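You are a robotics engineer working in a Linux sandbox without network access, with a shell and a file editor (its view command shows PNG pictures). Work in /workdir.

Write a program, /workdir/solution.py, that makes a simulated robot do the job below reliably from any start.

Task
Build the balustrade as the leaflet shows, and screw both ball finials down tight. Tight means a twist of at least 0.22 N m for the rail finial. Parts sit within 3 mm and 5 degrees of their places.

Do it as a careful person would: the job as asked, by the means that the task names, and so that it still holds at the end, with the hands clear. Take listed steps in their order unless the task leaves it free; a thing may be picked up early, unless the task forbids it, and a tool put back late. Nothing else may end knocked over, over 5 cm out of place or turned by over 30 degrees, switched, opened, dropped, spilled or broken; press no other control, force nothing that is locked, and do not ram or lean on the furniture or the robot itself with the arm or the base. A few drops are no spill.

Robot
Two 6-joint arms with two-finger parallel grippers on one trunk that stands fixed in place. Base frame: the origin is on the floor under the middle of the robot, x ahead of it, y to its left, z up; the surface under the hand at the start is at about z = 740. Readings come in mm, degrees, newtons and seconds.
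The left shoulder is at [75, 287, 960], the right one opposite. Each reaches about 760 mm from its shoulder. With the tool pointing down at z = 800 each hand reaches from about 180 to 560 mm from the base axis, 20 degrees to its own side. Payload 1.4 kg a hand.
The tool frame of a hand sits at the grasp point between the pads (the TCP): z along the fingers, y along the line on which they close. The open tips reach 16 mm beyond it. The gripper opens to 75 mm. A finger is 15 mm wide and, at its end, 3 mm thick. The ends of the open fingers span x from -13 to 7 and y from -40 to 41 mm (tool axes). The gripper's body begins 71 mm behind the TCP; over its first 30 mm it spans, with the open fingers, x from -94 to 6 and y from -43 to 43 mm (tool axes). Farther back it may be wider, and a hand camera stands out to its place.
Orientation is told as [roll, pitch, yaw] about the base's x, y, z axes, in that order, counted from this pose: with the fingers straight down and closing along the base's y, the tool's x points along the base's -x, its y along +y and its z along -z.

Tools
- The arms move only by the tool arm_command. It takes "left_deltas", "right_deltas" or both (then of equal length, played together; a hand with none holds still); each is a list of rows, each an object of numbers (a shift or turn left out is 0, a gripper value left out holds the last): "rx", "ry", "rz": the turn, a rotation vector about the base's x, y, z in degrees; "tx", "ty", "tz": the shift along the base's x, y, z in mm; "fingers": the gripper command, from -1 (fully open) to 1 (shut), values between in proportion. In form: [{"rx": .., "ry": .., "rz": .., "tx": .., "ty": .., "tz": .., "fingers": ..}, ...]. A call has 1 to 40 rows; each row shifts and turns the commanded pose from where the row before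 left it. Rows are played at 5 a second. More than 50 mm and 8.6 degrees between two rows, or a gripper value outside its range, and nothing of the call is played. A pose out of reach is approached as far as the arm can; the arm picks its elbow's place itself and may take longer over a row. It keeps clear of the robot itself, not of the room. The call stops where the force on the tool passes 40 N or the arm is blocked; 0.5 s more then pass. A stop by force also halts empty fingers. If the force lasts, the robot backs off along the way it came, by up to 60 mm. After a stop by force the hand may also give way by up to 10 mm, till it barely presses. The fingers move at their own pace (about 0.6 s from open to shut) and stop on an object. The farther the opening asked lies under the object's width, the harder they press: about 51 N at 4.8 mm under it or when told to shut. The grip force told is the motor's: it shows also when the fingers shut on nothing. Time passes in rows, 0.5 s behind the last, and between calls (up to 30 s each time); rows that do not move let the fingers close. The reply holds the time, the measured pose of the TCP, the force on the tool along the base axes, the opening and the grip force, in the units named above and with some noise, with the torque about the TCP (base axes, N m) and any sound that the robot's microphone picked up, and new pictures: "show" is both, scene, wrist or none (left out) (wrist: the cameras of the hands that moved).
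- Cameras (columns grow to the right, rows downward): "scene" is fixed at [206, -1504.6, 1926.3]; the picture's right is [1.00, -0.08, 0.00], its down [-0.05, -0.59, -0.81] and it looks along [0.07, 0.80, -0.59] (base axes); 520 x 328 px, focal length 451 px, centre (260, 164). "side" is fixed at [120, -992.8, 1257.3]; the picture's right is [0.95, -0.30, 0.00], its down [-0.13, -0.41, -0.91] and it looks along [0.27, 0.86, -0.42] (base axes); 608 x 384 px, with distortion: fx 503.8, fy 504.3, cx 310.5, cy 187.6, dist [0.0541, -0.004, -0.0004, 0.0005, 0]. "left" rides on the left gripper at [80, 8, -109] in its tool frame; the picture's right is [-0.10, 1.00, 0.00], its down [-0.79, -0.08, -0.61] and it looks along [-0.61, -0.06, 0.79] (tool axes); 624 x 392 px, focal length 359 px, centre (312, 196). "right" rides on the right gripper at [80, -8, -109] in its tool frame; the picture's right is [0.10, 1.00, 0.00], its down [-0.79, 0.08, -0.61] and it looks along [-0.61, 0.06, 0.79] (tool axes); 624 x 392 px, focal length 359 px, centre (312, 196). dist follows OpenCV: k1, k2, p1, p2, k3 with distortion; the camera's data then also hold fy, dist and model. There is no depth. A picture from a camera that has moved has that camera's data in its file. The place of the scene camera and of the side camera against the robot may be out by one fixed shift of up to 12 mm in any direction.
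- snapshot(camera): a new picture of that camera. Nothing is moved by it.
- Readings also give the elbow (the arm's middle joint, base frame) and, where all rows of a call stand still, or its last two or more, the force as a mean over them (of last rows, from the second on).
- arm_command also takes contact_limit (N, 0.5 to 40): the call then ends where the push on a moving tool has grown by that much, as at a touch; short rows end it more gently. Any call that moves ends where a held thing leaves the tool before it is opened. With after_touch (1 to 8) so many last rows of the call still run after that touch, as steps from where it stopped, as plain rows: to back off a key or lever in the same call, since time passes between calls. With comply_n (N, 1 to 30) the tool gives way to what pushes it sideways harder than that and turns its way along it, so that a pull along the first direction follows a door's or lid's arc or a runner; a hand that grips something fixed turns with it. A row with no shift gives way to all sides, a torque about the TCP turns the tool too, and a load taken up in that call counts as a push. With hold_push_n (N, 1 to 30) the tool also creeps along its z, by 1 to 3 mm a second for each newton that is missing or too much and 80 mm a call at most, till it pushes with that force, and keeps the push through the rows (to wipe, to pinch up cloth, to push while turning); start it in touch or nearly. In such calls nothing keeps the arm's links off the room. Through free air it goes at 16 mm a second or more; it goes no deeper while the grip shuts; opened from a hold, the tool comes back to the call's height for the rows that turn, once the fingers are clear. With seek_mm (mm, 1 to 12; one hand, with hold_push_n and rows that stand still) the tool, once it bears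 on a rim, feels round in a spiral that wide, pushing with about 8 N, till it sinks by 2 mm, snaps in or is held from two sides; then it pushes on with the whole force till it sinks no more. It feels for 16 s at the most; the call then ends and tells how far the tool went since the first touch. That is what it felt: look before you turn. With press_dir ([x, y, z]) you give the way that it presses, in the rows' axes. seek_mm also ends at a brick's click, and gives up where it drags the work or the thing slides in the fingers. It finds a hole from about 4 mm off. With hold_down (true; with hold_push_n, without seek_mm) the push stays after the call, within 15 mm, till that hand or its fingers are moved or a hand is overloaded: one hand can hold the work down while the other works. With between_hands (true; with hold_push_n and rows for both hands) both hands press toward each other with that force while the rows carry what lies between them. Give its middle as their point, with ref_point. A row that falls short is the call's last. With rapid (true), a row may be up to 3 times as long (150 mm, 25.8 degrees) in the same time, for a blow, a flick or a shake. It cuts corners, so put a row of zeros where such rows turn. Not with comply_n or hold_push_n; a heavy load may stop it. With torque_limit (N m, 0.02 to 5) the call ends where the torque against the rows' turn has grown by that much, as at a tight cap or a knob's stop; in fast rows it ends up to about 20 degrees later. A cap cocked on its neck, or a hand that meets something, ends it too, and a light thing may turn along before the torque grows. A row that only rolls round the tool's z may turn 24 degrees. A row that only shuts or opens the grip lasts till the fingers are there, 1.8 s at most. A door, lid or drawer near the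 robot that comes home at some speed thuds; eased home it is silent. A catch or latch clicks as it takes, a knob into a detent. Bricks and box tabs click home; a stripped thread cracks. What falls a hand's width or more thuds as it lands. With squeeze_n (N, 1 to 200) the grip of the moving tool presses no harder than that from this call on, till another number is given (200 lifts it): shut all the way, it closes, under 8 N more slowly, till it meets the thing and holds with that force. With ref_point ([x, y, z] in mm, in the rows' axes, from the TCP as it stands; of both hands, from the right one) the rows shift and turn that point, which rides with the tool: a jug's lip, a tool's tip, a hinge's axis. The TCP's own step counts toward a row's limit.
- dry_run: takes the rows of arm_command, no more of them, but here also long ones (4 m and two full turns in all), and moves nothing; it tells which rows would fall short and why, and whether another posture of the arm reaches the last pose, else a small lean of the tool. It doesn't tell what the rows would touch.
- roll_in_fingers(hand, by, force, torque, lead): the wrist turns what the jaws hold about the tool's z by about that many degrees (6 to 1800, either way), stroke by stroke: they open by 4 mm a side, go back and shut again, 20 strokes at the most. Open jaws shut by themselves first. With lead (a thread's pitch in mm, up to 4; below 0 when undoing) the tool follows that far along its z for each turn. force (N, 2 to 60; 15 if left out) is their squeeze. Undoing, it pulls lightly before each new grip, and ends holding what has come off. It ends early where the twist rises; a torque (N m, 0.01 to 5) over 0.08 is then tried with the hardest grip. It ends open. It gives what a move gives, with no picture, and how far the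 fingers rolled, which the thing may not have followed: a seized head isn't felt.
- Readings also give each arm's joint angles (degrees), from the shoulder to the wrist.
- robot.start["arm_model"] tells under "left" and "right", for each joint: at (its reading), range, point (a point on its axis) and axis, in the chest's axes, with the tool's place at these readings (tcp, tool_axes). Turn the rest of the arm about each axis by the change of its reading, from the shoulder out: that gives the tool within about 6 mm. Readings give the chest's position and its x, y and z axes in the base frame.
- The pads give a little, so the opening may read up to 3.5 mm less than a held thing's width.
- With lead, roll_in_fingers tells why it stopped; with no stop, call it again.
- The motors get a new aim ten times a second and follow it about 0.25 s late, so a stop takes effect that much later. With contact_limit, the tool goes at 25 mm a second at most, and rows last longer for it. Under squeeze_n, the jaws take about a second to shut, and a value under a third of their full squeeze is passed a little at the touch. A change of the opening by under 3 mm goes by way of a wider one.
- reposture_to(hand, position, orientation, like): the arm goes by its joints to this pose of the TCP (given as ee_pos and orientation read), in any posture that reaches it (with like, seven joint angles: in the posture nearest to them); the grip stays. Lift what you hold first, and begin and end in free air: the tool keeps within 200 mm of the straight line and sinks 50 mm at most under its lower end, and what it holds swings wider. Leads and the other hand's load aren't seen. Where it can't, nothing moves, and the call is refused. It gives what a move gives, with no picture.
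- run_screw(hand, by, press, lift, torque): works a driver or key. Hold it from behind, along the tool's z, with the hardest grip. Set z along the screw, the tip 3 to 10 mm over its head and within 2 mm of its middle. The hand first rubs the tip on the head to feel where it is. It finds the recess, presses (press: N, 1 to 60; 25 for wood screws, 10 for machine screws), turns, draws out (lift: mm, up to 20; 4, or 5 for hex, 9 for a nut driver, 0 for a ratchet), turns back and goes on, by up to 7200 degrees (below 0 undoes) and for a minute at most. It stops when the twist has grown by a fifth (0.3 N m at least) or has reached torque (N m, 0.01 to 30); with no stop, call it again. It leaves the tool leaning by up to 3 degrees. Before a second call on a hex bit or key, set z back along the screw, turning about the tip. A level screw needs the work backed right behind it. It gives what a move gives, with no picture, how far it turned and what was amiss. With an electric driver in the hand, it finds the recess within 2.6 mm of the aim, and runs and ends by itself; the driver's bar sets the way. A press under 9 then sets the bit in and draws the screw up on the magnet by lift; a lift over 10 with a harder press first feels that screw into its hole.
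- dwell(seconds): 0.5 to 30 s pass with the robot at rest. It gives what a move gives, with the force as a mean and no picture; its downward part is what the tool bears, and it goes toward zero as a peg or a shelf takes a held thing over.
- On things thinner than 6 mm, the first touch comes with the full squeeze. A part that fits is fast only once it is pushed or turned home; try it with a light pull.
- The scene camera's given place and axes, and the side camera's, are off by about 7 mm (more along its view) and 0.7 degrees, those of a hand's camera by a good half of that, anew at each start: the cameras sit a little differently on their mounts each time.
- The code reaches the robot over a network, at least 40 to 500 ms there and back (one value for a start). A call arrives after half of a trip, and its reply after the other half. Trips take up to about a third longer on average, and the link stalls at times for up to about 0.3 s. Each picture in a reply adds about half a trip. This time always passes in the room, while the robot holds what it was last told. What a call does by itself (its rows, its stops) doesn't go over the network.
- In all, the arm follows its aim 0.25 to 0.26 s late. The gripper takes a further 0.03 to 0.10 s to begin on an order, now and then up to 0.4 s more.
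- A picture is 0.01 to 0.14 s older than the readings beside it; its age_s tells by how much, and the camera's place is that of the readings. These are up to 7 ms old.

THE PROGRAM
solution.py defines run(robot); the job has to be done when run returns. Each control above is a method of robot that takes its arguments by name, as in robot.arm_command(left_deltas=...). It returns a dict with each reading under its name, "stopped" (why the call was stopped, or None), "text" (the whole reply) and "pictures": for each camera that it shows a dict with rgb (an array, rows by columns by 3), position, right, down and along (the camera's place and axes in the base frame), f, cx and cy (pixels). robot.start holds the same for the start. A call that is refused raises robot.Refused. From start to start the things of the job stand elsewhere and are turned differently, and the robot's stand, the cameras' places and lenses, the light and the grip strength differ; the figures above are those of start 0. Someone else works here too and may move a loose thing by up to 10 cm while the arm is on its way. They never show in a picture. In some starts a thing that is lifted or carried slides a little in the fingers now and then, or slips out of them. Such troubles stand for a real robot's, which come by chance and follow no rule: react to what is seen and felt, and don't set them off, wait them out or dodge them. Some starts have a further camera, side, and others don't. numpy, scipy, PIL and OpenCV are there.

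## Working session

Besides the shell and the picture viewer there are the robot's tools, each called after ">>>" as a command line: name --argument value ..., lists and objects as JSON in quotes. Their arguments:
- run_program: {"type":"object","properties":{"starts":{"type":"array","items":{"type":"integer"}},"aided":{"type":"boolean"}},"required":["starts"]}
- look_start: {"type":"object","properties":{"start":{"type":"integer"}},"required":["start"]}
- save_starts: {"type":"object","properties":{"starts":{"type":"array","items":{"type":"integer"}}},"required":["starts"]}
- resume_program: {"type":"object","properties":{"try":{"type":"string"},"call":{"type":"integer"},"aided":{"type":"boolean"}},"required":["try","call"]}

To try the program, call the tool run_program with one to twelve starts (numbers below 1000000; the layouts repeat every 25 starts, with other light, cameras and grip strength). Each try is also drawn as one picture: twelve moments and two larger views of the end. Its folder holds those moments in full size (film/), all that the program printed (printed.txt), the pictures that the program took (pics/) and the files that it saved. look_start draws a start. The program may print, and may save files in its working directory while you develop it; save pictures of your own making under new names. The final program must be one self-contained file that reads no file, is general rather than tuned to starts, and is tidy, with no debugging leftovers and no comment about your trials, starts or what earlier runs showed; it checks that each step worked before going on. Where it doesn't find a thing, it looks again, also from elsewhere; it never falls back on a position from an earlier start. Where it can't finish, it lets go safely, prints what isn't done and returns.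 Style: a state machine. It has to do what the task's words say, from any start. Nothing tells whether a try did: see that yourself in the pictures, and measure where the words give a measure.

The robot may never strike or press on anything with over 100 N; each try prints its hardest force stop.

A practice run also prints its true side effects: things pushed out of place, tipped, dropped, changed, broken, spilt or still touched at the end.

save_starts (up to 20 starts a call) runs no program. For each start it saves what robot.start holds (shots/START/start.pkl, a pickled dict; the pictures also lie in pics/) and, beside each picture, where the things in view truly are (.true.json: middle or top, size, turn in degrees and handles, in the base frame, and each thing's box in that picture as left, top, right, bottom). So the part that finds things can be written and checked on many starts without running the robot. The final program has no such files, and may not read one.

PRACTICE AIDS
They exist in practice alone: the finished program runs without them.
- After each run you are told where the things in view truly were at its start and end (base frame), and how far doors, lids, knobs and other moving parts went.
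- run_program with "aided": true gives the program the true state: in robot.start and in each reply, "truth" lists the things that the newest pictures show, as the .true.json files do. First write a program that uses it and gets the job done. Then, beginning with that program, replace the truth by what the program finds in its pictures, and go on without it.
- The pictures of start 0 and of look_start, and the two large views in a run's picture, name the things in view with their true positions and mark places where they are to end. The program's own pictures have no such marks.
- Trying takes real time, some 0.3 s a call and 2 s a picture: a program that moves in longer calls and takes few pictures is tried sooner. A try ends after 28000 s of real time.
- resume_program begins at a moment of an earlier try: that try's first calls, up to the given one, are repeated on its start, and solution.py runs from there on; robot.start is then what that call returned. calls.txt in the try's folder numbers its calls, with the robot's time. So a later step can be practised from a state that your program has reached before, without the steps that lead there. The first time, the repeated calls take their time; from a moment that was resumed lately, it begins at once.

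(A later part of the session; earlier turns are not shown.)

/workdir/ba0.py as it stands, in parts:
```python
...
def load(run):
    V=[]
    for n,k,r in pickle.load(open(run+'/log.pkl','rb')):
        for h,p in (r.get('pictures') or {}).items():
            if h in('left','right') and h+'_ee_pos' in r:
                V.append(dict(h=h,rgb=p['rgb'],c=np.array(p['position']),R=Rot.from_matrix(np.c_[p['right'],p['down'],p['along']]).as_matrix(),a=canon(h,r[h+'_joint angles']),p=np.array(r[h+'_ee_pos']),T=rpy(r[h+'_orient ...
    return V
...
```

View /workdir/v/a.png

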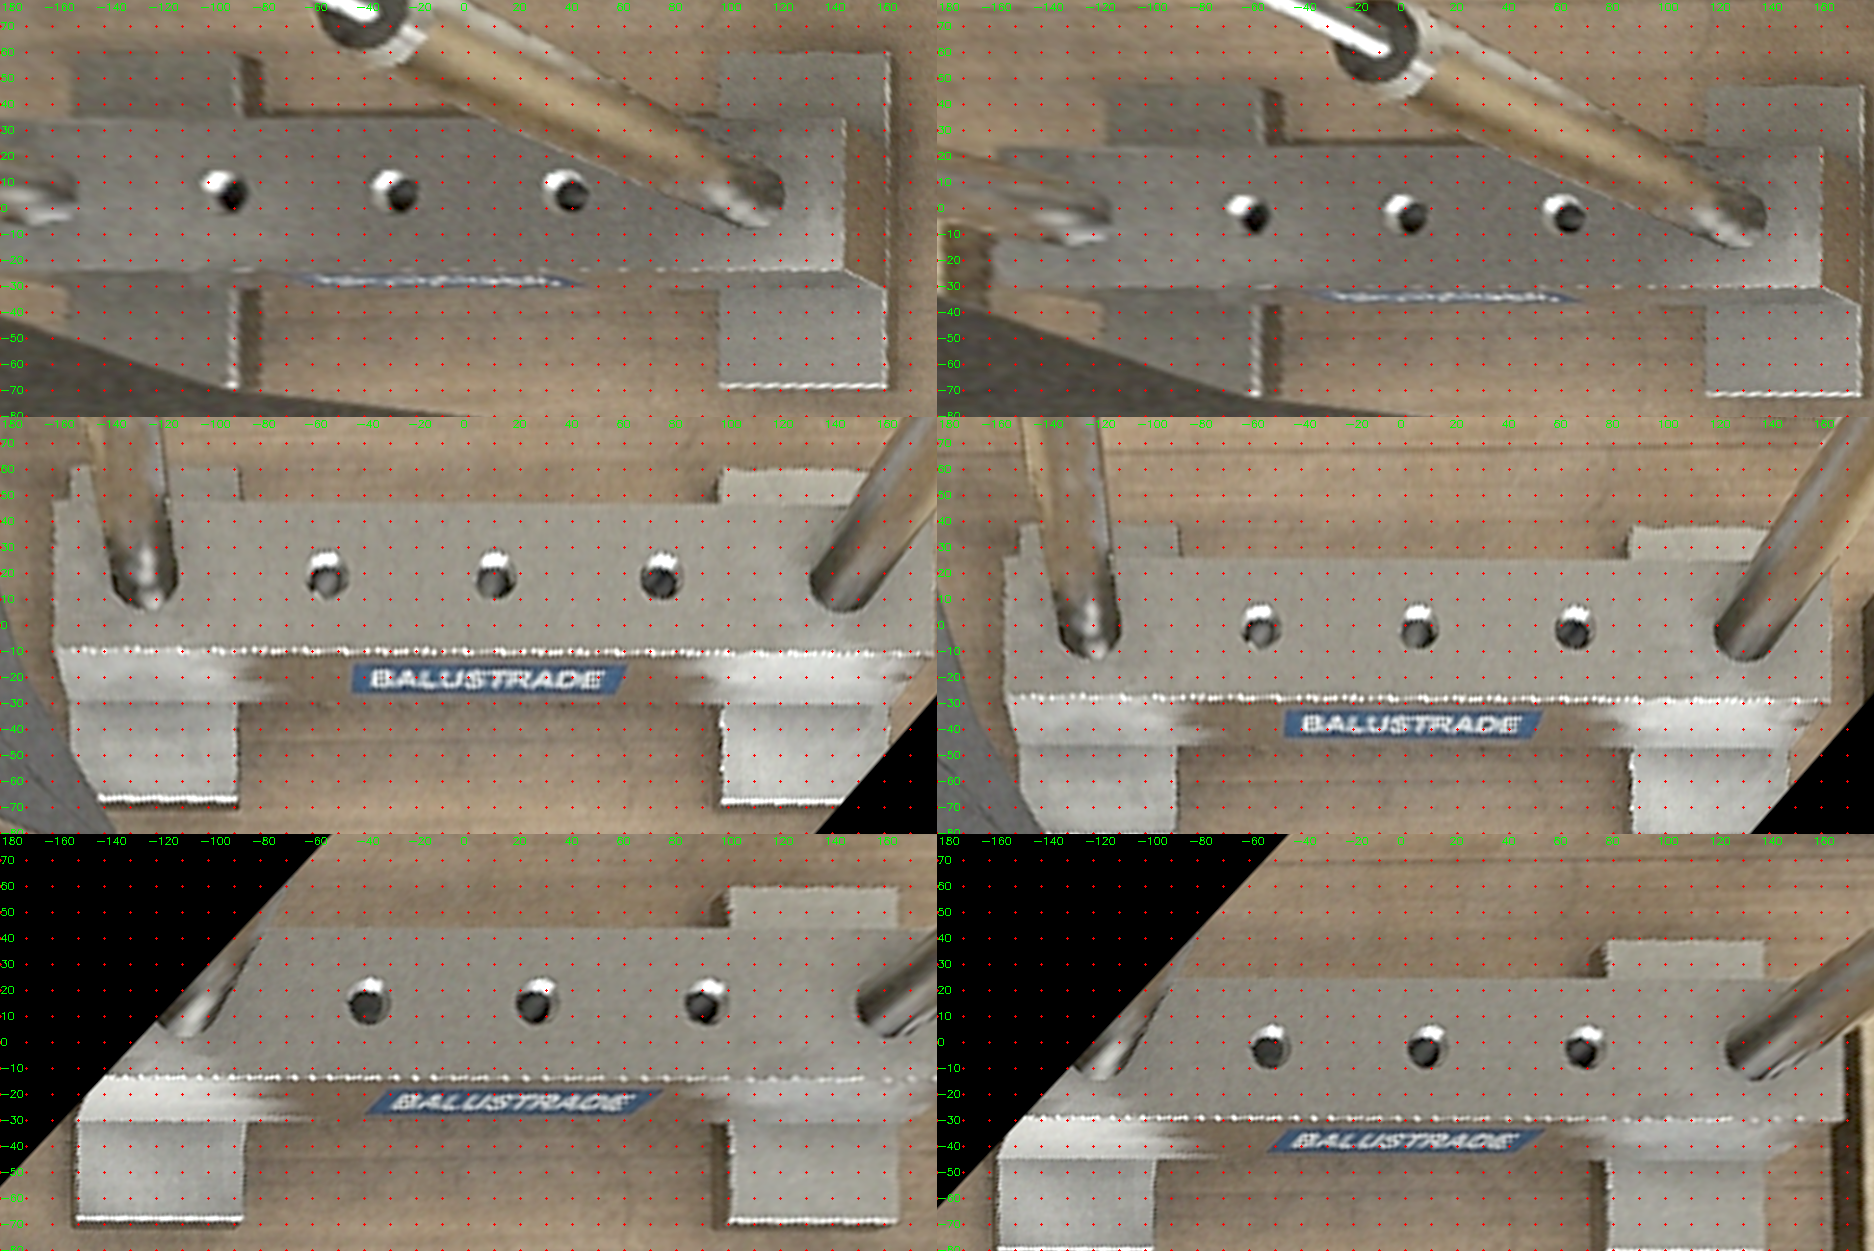

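```bash
cd /workdir; ls; cat kin.py; cat dev_common.py; cat e1.py
```

```text
ba0.py
ba1.py
ba2.py
dev_common.py
e1.py
fake.py
kin.py
mont.py
pics
runs
shots
solution.py
start0
t1.py
t2.py
t3.py
t4.py
t5.py
t6.py
tools.py
v
import numpy as np
from scipy.spatial.transform import Rotation as Rot
R0=np.diag([-1.,1,-1])
def rv(v): return Rot.from_rotvec(np.radians(v)).as_matrix()
def tovec(R): return np.degrees(Rot.from_matrix(R).as_rotvec())
def rpy(o): return Rot.from_euler('xyz',o,degrees=True).as_matrix()@R0
def torpy(R): return Rot.from_matrix(R@R0.T).as_euler('xyz',degrees=True)
BASE={'left':np.array([60.,300,960]),'right':np.array([60.,-300,960])}
LO=np.array([-148,-88,-88,-178,-88,-118.]);HI=np.array([148,118,85,-2,88,118.])
def canon(h,q):
    s=1 if h=='left' else -1
    return np.array([-s*q[0],q[1],q[3]-90,q[4]-90,s*(q[5]-90),s*q[6]])
def axrot(k,a):
    a=np.radians(a);c,s=np.cos(a),np.sin(a);R=np.zeros(np.shape(a)+(3,3));i,j=(k+1)%3,(k+2)%3
    R[...,k,k]=1;R[...,i,i]=c;R[...,j,j]=c;R[...,i,j]=-s;R[...,j,i]=s
    return R
AX=(2,1,1,1,0,2)
LINK=np.array([[20,0,0],[0,0,264],[245,0,60],[0,0,-74],[0,0,0],[-44,0,-166.3]])
def chain(h,a):
    a=np.asarray(a,float);p=np.broadcast_to(BASE[h],a.shape[:-1]+(3,));R=np.eye(3);ps=[];Rs=[]
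    for j in range(6):
        ps.append(p);R=R@axrot(AX[j],a[...,j]);Rs.append(R);p=p+R@LINK[j]
    return ps,Rs,p,R@R0
def fk(h,a): return chain(h,a)[2:]
def ik(h,p,R):
    p=np.asarray(p,float)
    w=p-44*R[...,0]-166.3*R[...,2]-BASE[h]
    a1=np.degrees(np.arctan2(w[...,1],w[...,0]))
    M=axrot(2,-a1)@R@R0
    pitch=np.arctan2(M[...,0,2],M[...,2,2]);a5=np.degrees(np.arcsin(np.clip(-M[...,1,2],-1,1)));a6=np.degrees(np.arctan2(M[...,1,0],M[...,1,1]))
    r=np.hypot(w[...,0],w[...,1])-20+74*np.sin(pitch);z=w[...,2]+74*np.cos(pitch)
    d=np.hypot(r,z);l2=np.hypot(245,60)
    with np.errstate(invalid='ignore'):
        a2=np.degrees(np.arctan2(r,z)-np.arccos((264**2+d*d-l2*l2)/(2*264*d)))
        a3=np.degrees(np.arccos((d*d-264**2-l2*l2)/(2*264*l2))-np.arctan2(245,60))
    return np.stack([a1,a2,a3,np.degrees(pitch)-a2-a3,a5,a6],-1)
import pickle,os
np.set_printoptions(precision=2,suppress=True,linewidth=150)
class Rec:
    def __init__(s,robot): s.r=robot;s.start=robot.start;s.Refused=robot.Refused;s.log=[('start',{},robot.start)];s.last=robot.start
    def __getattr__(s,n):
        def f(**k):
            r=getattr(s.r,n)(**k);s.log.append((n,k,r))
            if 'clock' in r: s.last=r
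            return r
        return f
    def save(s): pickle.dump(s.log,open('log.pkl','wb'))
FR=np.array([.35,.8,.95,.9,1.05,1.03]);BI=np.array([0,0,-.05,.25,.08,0])
def torque(h,a):
    ps,Rs,p,T=chain(h,a)
    pts=[(1,(ps[1]+ps[2])/2,1.47),(2,(ps[2]+ps[3])/2,0.98),(3,(ps[3]+ps[4])/2,.47),(4,ps[4]+Rs[4]@[0,0,-20],.4),(5,p+T@[-44,0,-100],.7)]
    tau=np.zeros(a.shape)
    for j in range(6):
        for k,x,m in pts:
            if k>=j: tau[...,j]+=(np.cross(x-ps[j],[0,0,-9.81e-3*m])*Rs[j][...,:,AX[j]]).sum(-1)
    return tau
def toolR(az,tilt): return rv([0,0,az])@rv([0,-tilt,0])@R0
class Arm:
    def __init__(s,robot,h,cal):
        s.r=robot;s.h=h;s.x=cal[0][h];s.cam=cal[1][h];s.cmd=s.meas();s.want=s.cmd.copy();s.dir=np.zeros(6)
    def meas(s): return canon(s.h,s.r.last[s.h+'_joint angles'])
    def err(s,a,d): return s.x[:6]+s.x[12:18]*torque(s.h,a)+s.x[18:24]*d
    def pose(s): a=s.meas();return fk(s.h,a+s.err(a,np.clip((s.cmd-a)/.5,-1,1)))
    def ik(s,p,R):
        a=ik(s.h,p,R);m=a-s.err(a,0);assert ((m>LO)&(m<HI)).all(),(m,p,s.h)
        return m
    def send(s,C,g=None,show='none',rest=0,**k):
        P,R=fk(s.h,np.vstack([s.cmd,C]));d=np.diff(P,axis=0);w=tovec(R[1:]@R[:-1].transpose(0,2,1))
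        rows=[dict(zip(('tx','ty','tz','rx','ry','rz'),map(float,np.r_[x,y]))) for x,y in zip(d,w)]+[{}]*rest
        if g is not None: rows[0]=dict(rows[0],fingers=g)
        while rows:
            r=s.r.arm_command(**{s.h+'_deltas':rows[:40]},show=show if len(rows)<=40 else 'none',**k);rows=rows[40:]
        s.cmd=C[-1].copy();s.r.log[-1][1]['cmd']=s.cmd.copy();s.r.log[-1][1]['h']=s.h
        if r['stopped'] or 'reach' in r['text']: print('!!',s.h,s.cmd.round(),r['stopped'],[l for l in r['text'].split('\n') if 'reach' in l])
        return r
    def follow(s,W,**k):
        C=[];prev=s.want
        for w in W:
            v=w-prev;s.dir=np.where(abs(v)>.03,np.sign(v),s.dir);C.append(w+FR*s.dir-BI);prev=w
        s.want=W[-1].copy()
        return s.send(np.array(C),**k)
    def goj(s,a,speed=1,**k):
        a=np.array(a,float);n=1
        while True:
            t=np.linspace(0,1,n+1)[:,None];t=t*t*(3-2*t)*.5+t*.5;W=s.want+(a-s.want)*t;P,R=fk(s.h,W)
            if np.linalg.norm(np.diff(P,axis=0),axis=1).max()<33*speed and np.linalg.norm(tovec(R[1:]@R[:-1].transpose(0,2,1)),axis=1).max()<5*speed: break
            n+=1
        return s.follow(W[1:],**k)
    def go(s,p,R,**k): return s.goj(s.ik(np.array(p,float),R),**k)
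    def line(s,p,R=None,step=12,**k):
        p0,Ra=fk(s.h,s.want+s.err(s.want,0));R=Ra if R is None else R;p=np.array(p,float);w=tovec(R@Ra.T)
        n=int(max(np.linalg.norm(p-p0)/step,np.linalg.norm(w)/4))+1
        return s.follow(np.array([s.ik(p0+(p-p0)*t,rv(w*t)@Ra) for t in np.linspace(0,1,n+1)[1:]]),**k)
    def off(s):
        p,R=s.pose();p1,R1=fk(s.h,s.want+s.err(s.want,0));return np.r_[p-p1,tovec(R@R1.T)]
    def grip(s,g,**k): return s.send(s.cmd[None],g=g,**k)
    def snap(s,cam=None): return s.r.snapshot(camera=cam or s.h)
def run(robot):
    robot=Rec(robot)
    try: main(robot)
    finally: robot.save()
def main(robot):
    cal=pickle.load(open('/workdir/runs/004_start2/cal0.pkl','rb'))
    L,R=[Arm(robot,h,cal) for h in('left','right')]
    park=lambda A:[60 if A.h=='left' else -60,-5,-10,-10,0,0]
    def lookat(A,target,dist,az,down,pix=(0,-.25),**k):
        ray=np.array([-.61,0,.79])+np.array([-.79,0,-.61])*pix[1];ray/=np.linalg.norm(ray)
        T=toolR(az,90-down-np.degrees(np.arctan2(-ray[0],ray[2])))
        A.go(np.array(target)-T@ray*dist-T@[80,0,-109],T,show='wrist',**k)
    for A in(L,R):
        a=A.want.copy();a[1:]=park(A)[1:];A.goj(a)
    # gripper seen from the other hand
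    for az,g in((0,-1),(0,1),(-50,-1),(-100,-1),(80,-1),(40,1)):
        R.go([300,-60,990],toolR(az+45,0),g=g)
        lookat(L,[300,-60,1060],300,-70,5)
    L.goj(park(L));R.goj(park(R))
    # parts
    for A,p,az,hz in((L,(315,194,755),-20,23),(L,(410,273,755),0,15),(L,(386,70,740),-60,9),(R,(301,-364,755),-15,28),(R,(371,-274,755),-20,33),(R,(378,-191,740),-10,16),(R,(369,-50,740),0,6)):
        p=np.array(p,float)
        A.go(p*[1,1,0]+[0,0,960],toolR(az,12),g=-1)
        A.line(p+[0,0,75],toolR(az,0),show='wrist');print('off',A.off())
        if p[2]>750:
            T=toolR(az,35);A.line(p+[0,0,hz+12]-T[:,2]*30,T,show='wrist');print('off',A.off());A.line(p+[0,0,75],toolR(az,0))
        A.line(p+[0,0,max(hz+8,19)],show='wrist');print('off',A.off())
        r=A.grip(1,show='wrist',rest=0);print('gap',r[A.h+'_finger_gap'],r[A.h+'_finger_force'],A.off())
        A.line(p+[0,0,80]);A.line(p*[1,1,0]+[0,0,960],toolR(az,12),show="wrist");print('lifted',A.off(),robot.last[A.h+'_ft_force'])
        B=R if A is L else L;sg=1 if A is L else -1
        back=A.want.copy()
        A.go([330,sg*40,1010],toolR(-sg*45,10))
        lookat(B,[330,sg*40,1005],135,sg*60,0,pix=(0,-.33));
        A.go([330,sg*40,1010],toolR(-sg*90,50));B.snap()
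        B.goj(park(B));A.goj(back)
        A.line(p+[0,0,80],toolR(az,0));A.line(p+[0,0,max(hz+8,19)]);print('down',A.off());A.grip(-1,show='wrist');A.line(p+[0,0,80]);A.line(p*[1,1,0]+[0,0,960],toolR(az,12))
        print([(t['name'],t['centre'],t['tilt']) for t in robot.last['truth'] if np.linalg.norm(t['centre'][:2]-p[:2])<30])
        A.goj(park(A))
    # base, rods, leaflet
    lookat(L,[515,20,790],260,-40,35);lookat(L,[515,83,920],170,-30,20);lookat(L,[500,295,850],240,0,25);lookat(L,[500,295,915],140,0,30);L.goj(park(L))
    lookat(R,[515,-100,790],260,30,45);lookat(R,[303,-130,780],250,40,60)
    for y in(-330,-400,-470): lookat(R,[740,y,915],190,-10,15,pix=(0,-.3))
```

```bash
cd /workdir; cat tools.py; cat ba0.py; cat ba2.py; cat fake.py; cat mont.py
```

```text
from ba0 import *
exec(open('dev_common.py').read())
def calibrated(run,calrun='runs/004_start2'):
    cal,CAM=pickle.load(open(calrun+'/cal0.pkl','rb'));V=load(run)
    import glob
    names=sorted(f.split('/')[-1][:-4] for f in glob.glob(run+'/pics/*.png') if 'left' in f or 'right' in f)
    for v in V:
        h=v['h'];x=cal[h];d=np.clip((v['cmd']-v['a'])/.5,-1,1) if v['cmd'] is not None else np.zeros(6)
        p,T=fk(h,v['a']+x[:6]+x[12:18]*torque(h,v['a'])+x[18:24]*d)
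        v['c']=p+T@(CAM[h][0]+x[6:9]);v['R']=T@CAM[h][1]@rv(x[9:12]);v['p']=p;v['T']=T
    names=names[:2][::-1]+names[2:]
    return dict(zip(names,V))
def rect(v,o,ex,ey,x0,x1,y0,y1,s,grid=10):
    xs=np.arange(x0,x1,1/s);ys=np.arange(y1,y0,-1/s)
    X=np.array(o)+xs[None,:,None]*np.array(ex)+ys[:,None,None]*np.array(ey);u=proj(v['c'],v['R'],X).astype('f')
    im=cv2.remap(v['rgb'][:,:,::-1],u[...,0],u[...,1],cv2.INTER_CUBIC);im=np.clip(255*(im/255.)**.7*1.15,0,255).astype('B').copy()
    for x in range(int(np.ceil(x0/grid))*grid,int(x1),grid):
        for y in range(int(np.ceil(y0/grid))*grid,int(y1),grid): cv2.circle(im,(int((x-x0)*s),int((y1-y)*s)),1,(0,0,255),-1)
        if x%(2*grid)==0: cv2.putText(im,str(x),(int((x-x0)*s)-8,10),0,.35,(0,255,0))
    for y in range(int(np.ceil(y0/grid))*grid,int(y1),grid): cv2.putText(im,str(y),(0,int((y1-y)*s)+3),0,.35,(0,255,0))
    return im
import pickle,numpy as np,cv2,sys,time
from kin import *
from scipy.sparse import lil_matrix,coo_matrix
from scipy.optimize import least_squares
np.set_printoptions(precision=2,suppress=True,linewidth=170)
F=359.4;C=np.array([311.5,195.5])
def load(run):
    V=[]
    for n,k,r in pickle.load(open(run+'/log.pkl','rb')):
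        for h,p in (r.get('pictures') or {}).items():
            if h in('left','right') and h+'_ee_pos' in r:
                V.append(dict(h=h,rgb=p['rgb'],c=np.array(p['position']),R=Rot.from_matrix(np.c_[p['right'],p['down'],p['along']]).as_matrix(),a=canon(h,r[h+'_joint angles']),p=np.array(r[h+'_ee_pos']),T=rpy(r[h+'_orientation']),gap=r[h+'_finger_gap'],cmd=k.get('cmd'),truth=r.get('truth')))
    return V
def proj(c,R,X):
    d=(X-c)@R
    return d[...,:2]/d[...,2:]*F+C
def rays(R,u): return np.c_[(u-C)/F,np.ones(len(u))]@R.T
def onplane(c,R,u,z):
    d=rays(R,u);return c+d*((z-c[2])/d[:,2])[:,None]
if __name__=='__main__':
    run=sys.argv[1];V=load(run)
    # static mask per hand/gap
    for h in('left','right'):
        for op in(0,1):
            S=[v for v in V if v['h']==h and (v['gap']>30)==op]
            g=np.array([v['rgb'].astype('f') for v in S]);ch=np.abs(g[...,0]-g[...,2])/(g.sum(-1)+10)
            m=(np.median(ch,0)<0.05)&(np.median(g.mean(-1),0)<95)
            m=cv2.dilate(cv2.morphologyEx(m.astype('B'),cv2.MORPH_OPEN,np.ones((3,3))),np.ones((13,13)))
            for v in S: v['mask']=(1-m)*255
    sift=cv2.SIFT_create(2500,contrastThreshold=0.008,edgeThreshold=15)
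    for v in V:
        # rectified view
        S=1.0;O=np.array([50.,-650]);M=np.array([[S,0,O[0]],[0,S,O[1]],[0,0,745.]])-np.outer(v['c'],[0,0,1])
        H=np.array([[F,0,C[0]],[0,F,C[1]],[0,0,1]])@v['R'].T@M
        g=cv2.cvtColor(v['rgb'],cv2.COLOR_RGB2GRAY)
        w=cv2.warpPerspective(g,H,(800,1300),flags=cv2.WARP_INVERSE_MAP|cv2.INTER_CUBIC,borderMode=cv2.BORDER_REPLICATE)
        m=cv2.erode(cv2.warpPerspective(v['mask'],H,(800,1300),flags=cv2.WARP_INVERSE_MAP|cv2.INTER_NEAREST),np.ones((7,7)))
        yy,xx=np.mgrid[:1300,:800];m[(H[2,0]*xx+H[2,1]*yy+H[2,2])<50]=0
        k=sift.detect(w,m)
        for x in k: x.angle=0
        k=list({(x.pt,x.size):x for x in k}.values())
        k,d=sift.compute(w,k)
        q=np.array([x.pt for x in k]);u=np.c_[q,np.ones(len(q))]@H.T
        v['u']=u[:,:2]/u[:,2:];v['d']=d;v['q']=q
    M=[]
    for i in range(len(V)):
        for j in range(i):
            a,b=V[i],V[j]
            D=(a['d']**2).sum(1)[:,None]+(b['d']**2).sum(1)-2*a['d']@b['d'].T
            far=(abs(a['q'][:,None,0]-b['q'][:,0])>80)|(abs(a['q'][:,None,1]-b['q'][:,1])>80)
            D[far]=1e9
            k=D.argmin(1);d1=D[np.arange(len(k)),k];mut=D.argmin(0)[k]==np.arange(len(k));D[np.arange(len(k)),k]=1e9;d2=D.min(1)
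            ok=np.flatnonzero(mut&(d1<0.6*d2)&(d1<1e8))
            if len(ok)<15: continue
            H,inl=cv2.findHomography(a['q'][ok],b['q'][k[ok]],cv2.RANSAC,1.5)
            if H is None or inl.sum()<15: continue
            ok=ok[inl.ravel()>0];M.append((i,j,a['u'][ok],b['u'][k[ok]]))
    print(len(V),len(M),np.median([len(m[2]) for m in M]))
    pickle.dump(M,open(run+'/M.pkl','wb'))
from ba0 import *
run=sys.argv[1];V=load(run);B=pickle.load(open(run+'/BA.pkl','rb'))
hs=np.array([v['h'] for v in V]);A=np.array([v['a'] for v in V])
D=np.array([np.clip((v['cmd']-v['a'])/0.5,-1,1) if v['cmd'] is not None else np.zeros(6) for v in V])
CAM={}
for h in('left','right'):
    S=[v for v in V if v['h']==h];CAM[h]=(np.mean([(v['c']-v['p'])@v['T'] for v in S],0),Rot.from_matrix([v['T'].T@v['R'] for v in S]).mean().as_matrix())
    print(h,CAM[h][0],CAM[h][1].T.round(4).tolist())
def torque(h,a):
    ps,Rs,p,T=chain(h,a)
    pts=[(1,(ps[1]+ps[2])/2,1.47),(2,(ps[2]+ps[3])/2,0.98),(3,(ps[3]+ps[4])/2,.47),(4,ps[4]+Rs[4]@[0,0,-20],.4),(5,p+T@[-44,0,-100],.7)]
    tau=np.zeros(a.shape)
    for j in range(6):
        for k,x,m in pts:
            if k>=j: tau[:,j]+=(np.cross(x-ps[j],[0,0,-9.81e-3*m])*Rs[j][:,:,AX[j]]).sum(1)
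    return tau
def model(x,h,a,d,use):
    t=torque(h,a)
    aa=a+x[:6]+use[0]*x[12:18]*t+use[1]*x[18:24]*d+use[2]*x[24:30]*np.tanh(t/0.1)+use[3]*x[30:36]*np.radians(a)
    p,T=fk(h,aa)
    if use[4]:
        Q=rv(x[36:39]);p=(p-BASE[h])@Q.T+BASE[h]+x[39:42];T=Q@T
    return p+T@(CAM[h][0]+x[6:9]),T@CAM[h][1]@rv(x[9:12])
good=B['n']>150
def res(x,use,full=False):
    Q=rv(x[:3]);s=1+x[6]/100;c=(B['c']-[400,0,740])@Q.T*s+[400,0,740]+x[3:6];R=Q@B['R'];out=[]
    for k,h in enumerate(('left','right')):
        m=(hs==h)&good;cc,RR=model(x[7+42*k:49+42*k],h,A[m],D[m],use)
        out.append(np.c_[c[m]-cc,tovec(R[m]@RR.transpose(0,2,1))*5])
    if full: return out,Q,s
    X=(B['X'][B['ok']]-[400,0,740])@Q.T*s+[400,0,740]+x[3:6]
    pl=np.linalg.lstsq(np.c_[X[:,:2]-[400,0],np.ones(len(X))],X[:,2],rcond=None)[0]
    return np.r_[np.vstack(out).ravel(),x[7:]*0.05,(pl-[0,0,740])*[3000,3000,10]]
for use in([0,0,0,0,0],[1,0,0,0,0],[1,1,0,0,0],[1,1,1,0,0],[1,1,1,1,1]):
    x=least_squares(res,np.zeros(91),args=(use,),loss='soft_l1').x;o,Q,s=res(x,use,True)
    print(use,np.vstack(o).std(0)/[1,1,1,5,5,5],x[:7])
    if sum(use) in(3,5):
      for k in(0,1):
        y=x[7+42*k:49+42*k];print('  off',y[:6],'cam',y[6:12],'flex',y[12:18],'\n     dir',y[18:24],'lash',y[24:30],'gain',y[30:36],'base',y[36:])
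print(torque('left',A[hs=='left']).min(0),torque('left',A[hs=='left']).max(0))
use=[1,1,0,0,0];x=least_squares(res,np.zeros(91),args=(use,),loss='soft_l1').x
cal={h:x[7+42*k:49+42*k] for k,h in enumerate(('left','right'))}
pickle.dump((cal,CAM),open(run+'/cal0.pkl','wb'))
for h in cal: print(h,cal[h][:24].round(3).tolist())
import pickle,sys,numpy as np,importlib.util
from kin import *
class Fake:
    class Refused(Exception): pass
    def __init__(s,n):
        s.start=pickle.load(open(f'/workdir/shots/{n}/start.pkl','rb'));s.start['truth']=[];s.st=dict(s.start);s.t=0
        s.pose={h:fk(h,canon(h,s.start[h+'_joint angles'])) for h in('left','right')}
    def arm_command(s,show='none',**k):
        for h in s.pose:
            for r in k.get(h+'_deltas',[]):
                d=np.array([r.get(x,0) for x in('tx','ty','tz')]);w=[r.get(x,0) for x in('rx','ry','rz')]
                assert np.linalg.norm(d)<=50 and np.linalg.norm(w)<=8.6,(d,w)
                p,R=s.pose[h];s.pose[h]=p+d,rv(w)@R;s.t+=.2
            a=ik(h,*s.pose[h]);g=1 if h=='left' else -1
            s.st[h+'_joint angles']=[-g*a[0],a[1],0,a[2]+90,a[3]+90,g*a[4]+90,g*a[5]]
        s.t+=.8;s.st['clock']=s.t
        return dict(s.st)
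    def __getattr__(s,n): return lambda **k:dict(s.st)
sp=importlib.util.spec_from_file_location('sol','/workdir/solution.py');m=importlib.util.module_from_spec(sp);sp.loader.exec_module(m)
import os;os.chdir('/tmp');f=Fake(int(sys.argv[1]));m.run(f);print('time',f.t)
import sys,cv2,numpy as np
# usage: mont.py out cols scale rot files...
out,cols,sc,rot=sys.argv[1],int(sys.argv[2]),float(sys.argv[3]),int(sys.argv[4])
ims=[]
for f in sys.argv[5:]:
    im=cv2.imread(f)
    if rot: im=im[::-1,::-1]
    im=cv2.resize(im,(int(624*sc),int(392*sc)),interpolation=cv2.INTER_CUBIC if sc>1 else cv2.INTER_AREA).copy()
    cv2.putText(im,f.split('/')[-1][:-4],(4,14),0,0.45,(0,255,0),1)
    ims.append(im)
while len(ims)%cols: ims.append(ims[0]*0)
cv2.imwrite(out,np.vstack([np.hstack(ims[i:i+cols]) for i in range(0,len(ims),cols)]))
```

View /workdir/start0/pics/000_side.png

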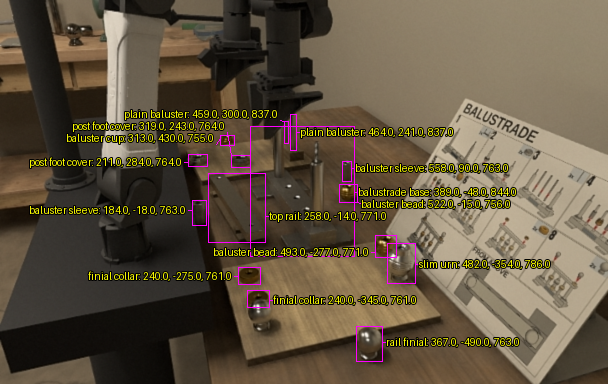

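View /workdir/start0/pics/000_left.png

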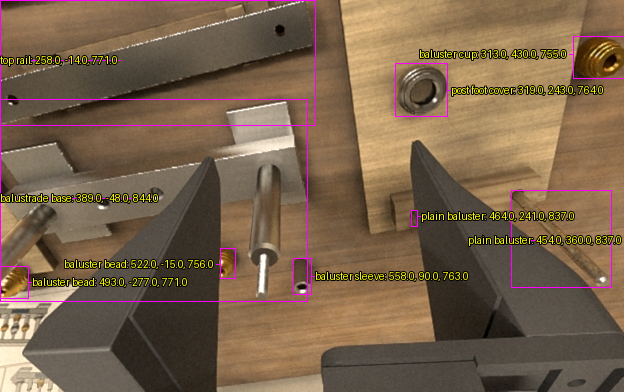

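```bash
cd /workdir; ls runs runs/005_start2 runs/005_start2/film shots/0 shots/0/pics | head -80; python3 -c "
import json
for n in (0,2,3):
    import glob
    f=sorted(glob.glob(f'shots/{n}/**/*scene*.true.json',recursive=True))[0]
    t=json.load(open(f))
    t=t if isinstance(t,list) else t.get('things',t)
    print(n)
    for x in t: print('  ',{k:v for k,v in x.items() if k!='box'})
"
```

```text
runs:
003_start0
004_start0
004_start2
005_start2

runs/005_start2:
calls.txt
film
film.png
log.pkl
pics
printed.txt
solution.py

runs/005_start2/film:
00_0s.png
01_32s.png
02_53s.png
03_81s.png
04_106s.png
05_140s.png
06_170s.png
07_221s.png
08_267s.png
09_332s.png
10_394s.png
11_469s.png

shots/0:
pics
start.pkl

shots/0/pics:
000_left.json
000_left.png
000_left.true.json
000_right.json
000_right.png
000_right.true.json
000_scene.json
000_scene.png
000_scene.true.json
000_side.json
000_side.png
000_side.true.json
0
   {'name': 'balustrade base', 'centre': [389.0, -48.0, 844.0], 'size': [316.0, 130.0, 209.0], 'yaw': 93.0, 'tilt': 0, 'foot_top_z': [740.0, 949.0]}
   {'name': 'post foot cover', 'centre': [319.0, 243.0, 764.0], 'size': [50.0, 50.0, 18.0], 'yaw': 120.0, 'tilt': 0, 'foot_top_z': [755.0, 773.0]}
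   {'name': 'post foot cover', 'centre': [211.0, 284.0, 764.0], 'size': [50.0, 50.0, 18.0], 'yaw': 46.0, 'tilt': 0, 'foot_top_z': [755.0, 773.0]}
   {'name': 'plain baluster', 'centre': [454.0, 360.0, 837.0], 'size': [12.0, 12.0, 164.0], 'yaw': -85.0, 'tilt': 0, 'foot_top_z': [755.0, 919.0]}
   {'name': 'plain baluster', 'centre': [459.0, 300.0, 837.0], 'size': [12.0, 12.0, 164.0], 'yaw': -85.0, 'tilt': 0, 'foot_top_z': [755.0, 919.0]}
   {'name': 'plain baluster', 'centre': [464.0, 241.0, 837.0], 'size': [12.0, 12.0, 164.0], 'yaw': -85.0, 'tilt': 0, 'foot_top_z': [755.0, 919.0]}
   {'name': 'baluster sleeve', 'centre': [558.0, 90.0, 763.0], 'size': [23.0, 23.0, 46.0], 'yaw': -71.0, 'tilt': 0, 'foot_top_z': [740.0, 786.0]}
   {'name': 'baluster cup', 'centre': [313.0, 430.0, 755.0], 'size': [38.0, 38.0, 30.0], 'yaw': -69.0, 'tilt': 0, 'foot_top_z': [740.0, 770.0]}
   {'name': 'baluster sleeve', 'centre': [184.0, -18.0, 763.0], 'size': [23.0, 23.0, 46.0], 'yaw': -103.0, 'tilt': 0, 'foot_top_z': [740.0, 786.0]}
   {'name': 'baluster bead', 'centre': [522.0, -15.0, 756.0], 'size': [39.0, 39.0, 33.0], 'yaw': -40.0, 'tilt': 0, 'foot_top_z': [740.0, 773.0]}
   {'name': 'baluster bead', 'centre': [493.0, -277.0, 771.0], 'size': [39.0, 39.0, 33.0], 'yaw': 75.0, 'tilt': 0, 'foot_top_z': [755.0, 788.0]}
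   {'name': 'slim urn', 'centre': [482.0, -354.0, 786.0], 'size': [46.0, 46.0, 62.0], 'yaw': 59.0, 'tilt': 0, 'foot_top_z': [755.0, 817.0]}
   {'name': 'top rail', 'centre': [258.0, -14.0, 771.0], 'size': [304.0, 36.0, 18.0], 'yaw': -84.0, 'tilt': 0, 'foot_top_z': [762.0, 780.0]}
   {'name': 'finial collar', 'centre': [240.0, -275.0, 761.0], 'size': [35.0, 35.0, 12.0], 'yaw': -90.0, 'tilt': 0, 'foot_top_z': [755.0, 767.0]}
   {'name': 'finial collar', 'centre': [240.0, -345.0, 761.0], 'size': [35.0, 35.0, 12.0], 'yaw': -90.0, 'tilt': 0, 'foot_top_z': [755.0, 767.0]}
   {'name': 'rail finial', 'centre': [367.0, -490.0, 763.0], 'size': [36.0, 35.0, 46.0], 'yaw': -150.0, 'tilt': 0, 'foot_top_z': [740.0, 786.0]}
2
   {'name': 'balustrade base', 'centre': [515.0, -37.0, 844.0], 'size': [316.0, 130.0, 209.0], 'yaw': -91.0, 'tilt': 0, 'foot_top_z': [740.0, 949.0]}
   {'name': 'post foot cover', 'centre': [586.0, 258.0, 749.0], 'size': [50.0, 50.0, 18.0], 'yaw': -110.0, 'tilt': 0, 'foot_top_z': [740.0, 758.0]}
   {'name': 'post foot cover', 'centre': [386.0, 70.0, 749.0], 'size': [50.0, 50.0, 18.0], 'yaw': -48.0, 'tilt': 0, 'foot_top_z': [740.0, 758.0]}
   {'name': 'plain baluster', 'centre': [498.0, 355.0, 837.0], 'size': [12.0, 12.0, 164.0], 'yaw': -88.0, 'tilt': 0, 'foot_top_z': [755.0, 919.0]}
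   {'name': 'plain baluster', 'centre': [500.0, 295.0, 837.0], 'size': [12.0, 12.0, 164.0], 'yaw': -88.0, 'tilt': 0, 'foot_top_z': [755.0, 919.0]}
   {'name': 'plain baluster', 'centre': [501.0, 235.0, 837.0], 'size': [12.0, 12.0, 164.0], 'yaw': -88.0, 'tilt': 0, 'foot_top_z': [755.0, 919.0]}
   {'name': 'baluster sleeve', 'centre': [578.0, 327.0, 763.0], 'size': [23.0, 23.0, 46.0], 'yaw': 3.0, 'tilt': 0, 'foot_top_z': [740.0, 786.0]}
   {'name': 'baluster cup', 'centre': [410.0, 273.0, 770.0], 'size': [38.0, 38.0, 30.0], 'yaw': -93.0, 'tilt': 0, 'foot_top_z': [755.0, 785.0]}
   {'name': 'baluster sleeve', 'centre': [315.0, 194.0, 778.0], 'size': [23.0, 23.0, 46.0], 'yaw': 123.0, 'tilt': 0, 'foot_top_z': [755.0, 801.0]}
   {'name': 'baluster bead', 'centre': [378.0, -191.0, 756.0], 'size': [39.0, 39.0, 33.0], 'yaw': 163.0, 'tilt': 0, 'foot_top_z': [740.0, 773.0]}
   {'name': 'baluster bead', 'centre': [578.0, -364.0, 756.0], 'size': [39.0, 39.0, 33.0], 'yaw': -78.0, 'tilt': 0, 'foot_top_z': [740.0, 773.0]}
   {'name': 'slim urn', 'centre': [371.0, -274.0, 786.0], 'size': [46.0, 46.0, 62.0], 'yaw': 13.0, 'tilt': 0, 'foot_top_z': [755.0, 817.0]}
   {'name': 'top rail', 'centre': [303.0, -28.0, 771.0], 'size': [304.0, 36.0, 18.0], 'yaw': -89.0, 'tilt': 0, 'foot_top_z': [762.0, 780.0]}
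   {'name': 'finial collar', 'centre': [369.0, -50.0, 746.0], 'size': [35.0, 35.0, 12.0], 'yaw': -81.0, 'tilt': 0, 'foot_top_z': [740.0, 752.0]}
   {'name': 'finial collar', 'centre': [381.0, -134.0, 746.0], 'size': [35.0, 35.0, 12.0], 'yaw': -89.0, 'tilt': 0, 'foot_top_z': [740.0, 752.0]}
   {'name': 'rail finial', 'centre': [301.0, -364.0, 778.0], 'size': [36.0, 35.0, 46.0], 'yaw': 162.0, 'tilt': 0, 'foot_top_z': [755.0, 801.0]}
3
   {'name': 'balustrade base', 'centre': [450.0, 10.0, 844.0], 'size': [316.0, 130.0, 209.0], 'yaw': -90.0, 'tilt': 0, 'foot_top_z': [740.0, 949.0]}
   {'name': 'post foot cover', 'centre': [268.0, 270.0, 764.0], 'size': [50.0, 50.0, 18.0], 'yaw': -66.0, 'tilt': 0, 'foot_top_z': [755.0, 773.0]}
   {'name': 'post foot cover', 'centre': [253.0, 496.0, 749.0], 'size': [50.0, 50.0, 18.0], 'yaw': 52.0, 'tilt': 0, 'foot_top_z': [740.0, 758.0]}
   {'name': 'plain baluster', 'centre': [430.0, 404.0, 837.0], 'size': [12.0, 12.0, 164.0], 'yaw': -90.0, 'tilt': 0, 'foot_top_z': [755.0, 919.0]}
   {'name': 'plain baluster', 'centre': [430.0, 344.0, 837.0], 'size': [12.0, 12.0, 164.0], 'yaw': -90.0, 'tilt': 0, 'foot_top_z': [755.0, 919.0]}
   {'name': 'plain baluster', 'centre': [430.0, 284.0, 837.0], 'size': [12.0, 12.0, 164.0], 'yaw': -90.0, 'tilt': 0, 'foot_top_z': [755.0, 919.0]}
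   {'name': 'baluster sleeve', 'centre': [551.0, 262.0, 763.0], 'size': [23.0, 23.0, 46.0], 'yaw': -18.0, 'tilt': 0, 'foot_top_z': [740.0, 786.0]}
   {'name': 'baluster cup', 'centre': [347.0, -1.0, 755.0], 'size': [38.0, 38.0, 30.0], 'yaw': -25.0, 'tilt': 0, 'foot_top_z': [740.0, 770.0]}
   {'name': 'baluster sleeve', 'centre': [333.0, 171.0, 763.0], 'size': [23.0, 23.0, 46.0], 'yaw': -128.0, 'tilt': 0, 'foot_top_z': [740.0, 786.0]}
   {'name': 'baluster bead', 'centre': [200.0, -363.0, 771.0], 'size': [39.0, 39.0, 33.0], 'yaw': 126.0, 'tilt': 0, 'foot_top_z': [755.0, 788.0]}
   {'name': 'baluster bead', 'centre': [291.0, -325.0, 771.0], 'size': [39.0, 39.0, 33.0], 'yaw': 71.0, 'tilt': 0, 'foot_top_z': [755.0, 788.0]}
   {'name': 'slim urn', 'centre': [557.0, 7.0, 771.0], 'size': [46.0, 46.0, 62.0], 'yaw': -77.0, 'tilt': 0, 'foot_top_z': [740.0, 802.0]}
   {'name': 'top rail', 'centre': [253.0, 9.0, 771.0], 'size': [304.0, 36.0, 18.0], 'yaw': -87.0, 'tilt': 0, 'foot_top_z': [762.0, 780.0]}
   {'name': 'finial collar', 'centre': [226.0, -220.0, 761.0], 'size': [35.0, 35.0, 12.0], 'yaw': -91.0, 'tilt': 0, 'foot_top_z': [755.0, 767.0]}
   {'name': 'finial collar', 'centre': [263.0, -445.0, 746.0], 'size': [35.0, 35.0, 12.0], 'yaw': -15.0, 'tilt': 0, 'foot_top_z': [740.0, 752.0]}
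   {'name': 'rail finial', 'centre': [373.0, -431.0, 763.0], 'size': [36.0, 35.0, 46.0], 'yaw': -32.0, 'tilt': 0, 'foot_top_z': [740.0, 786.0]}
```

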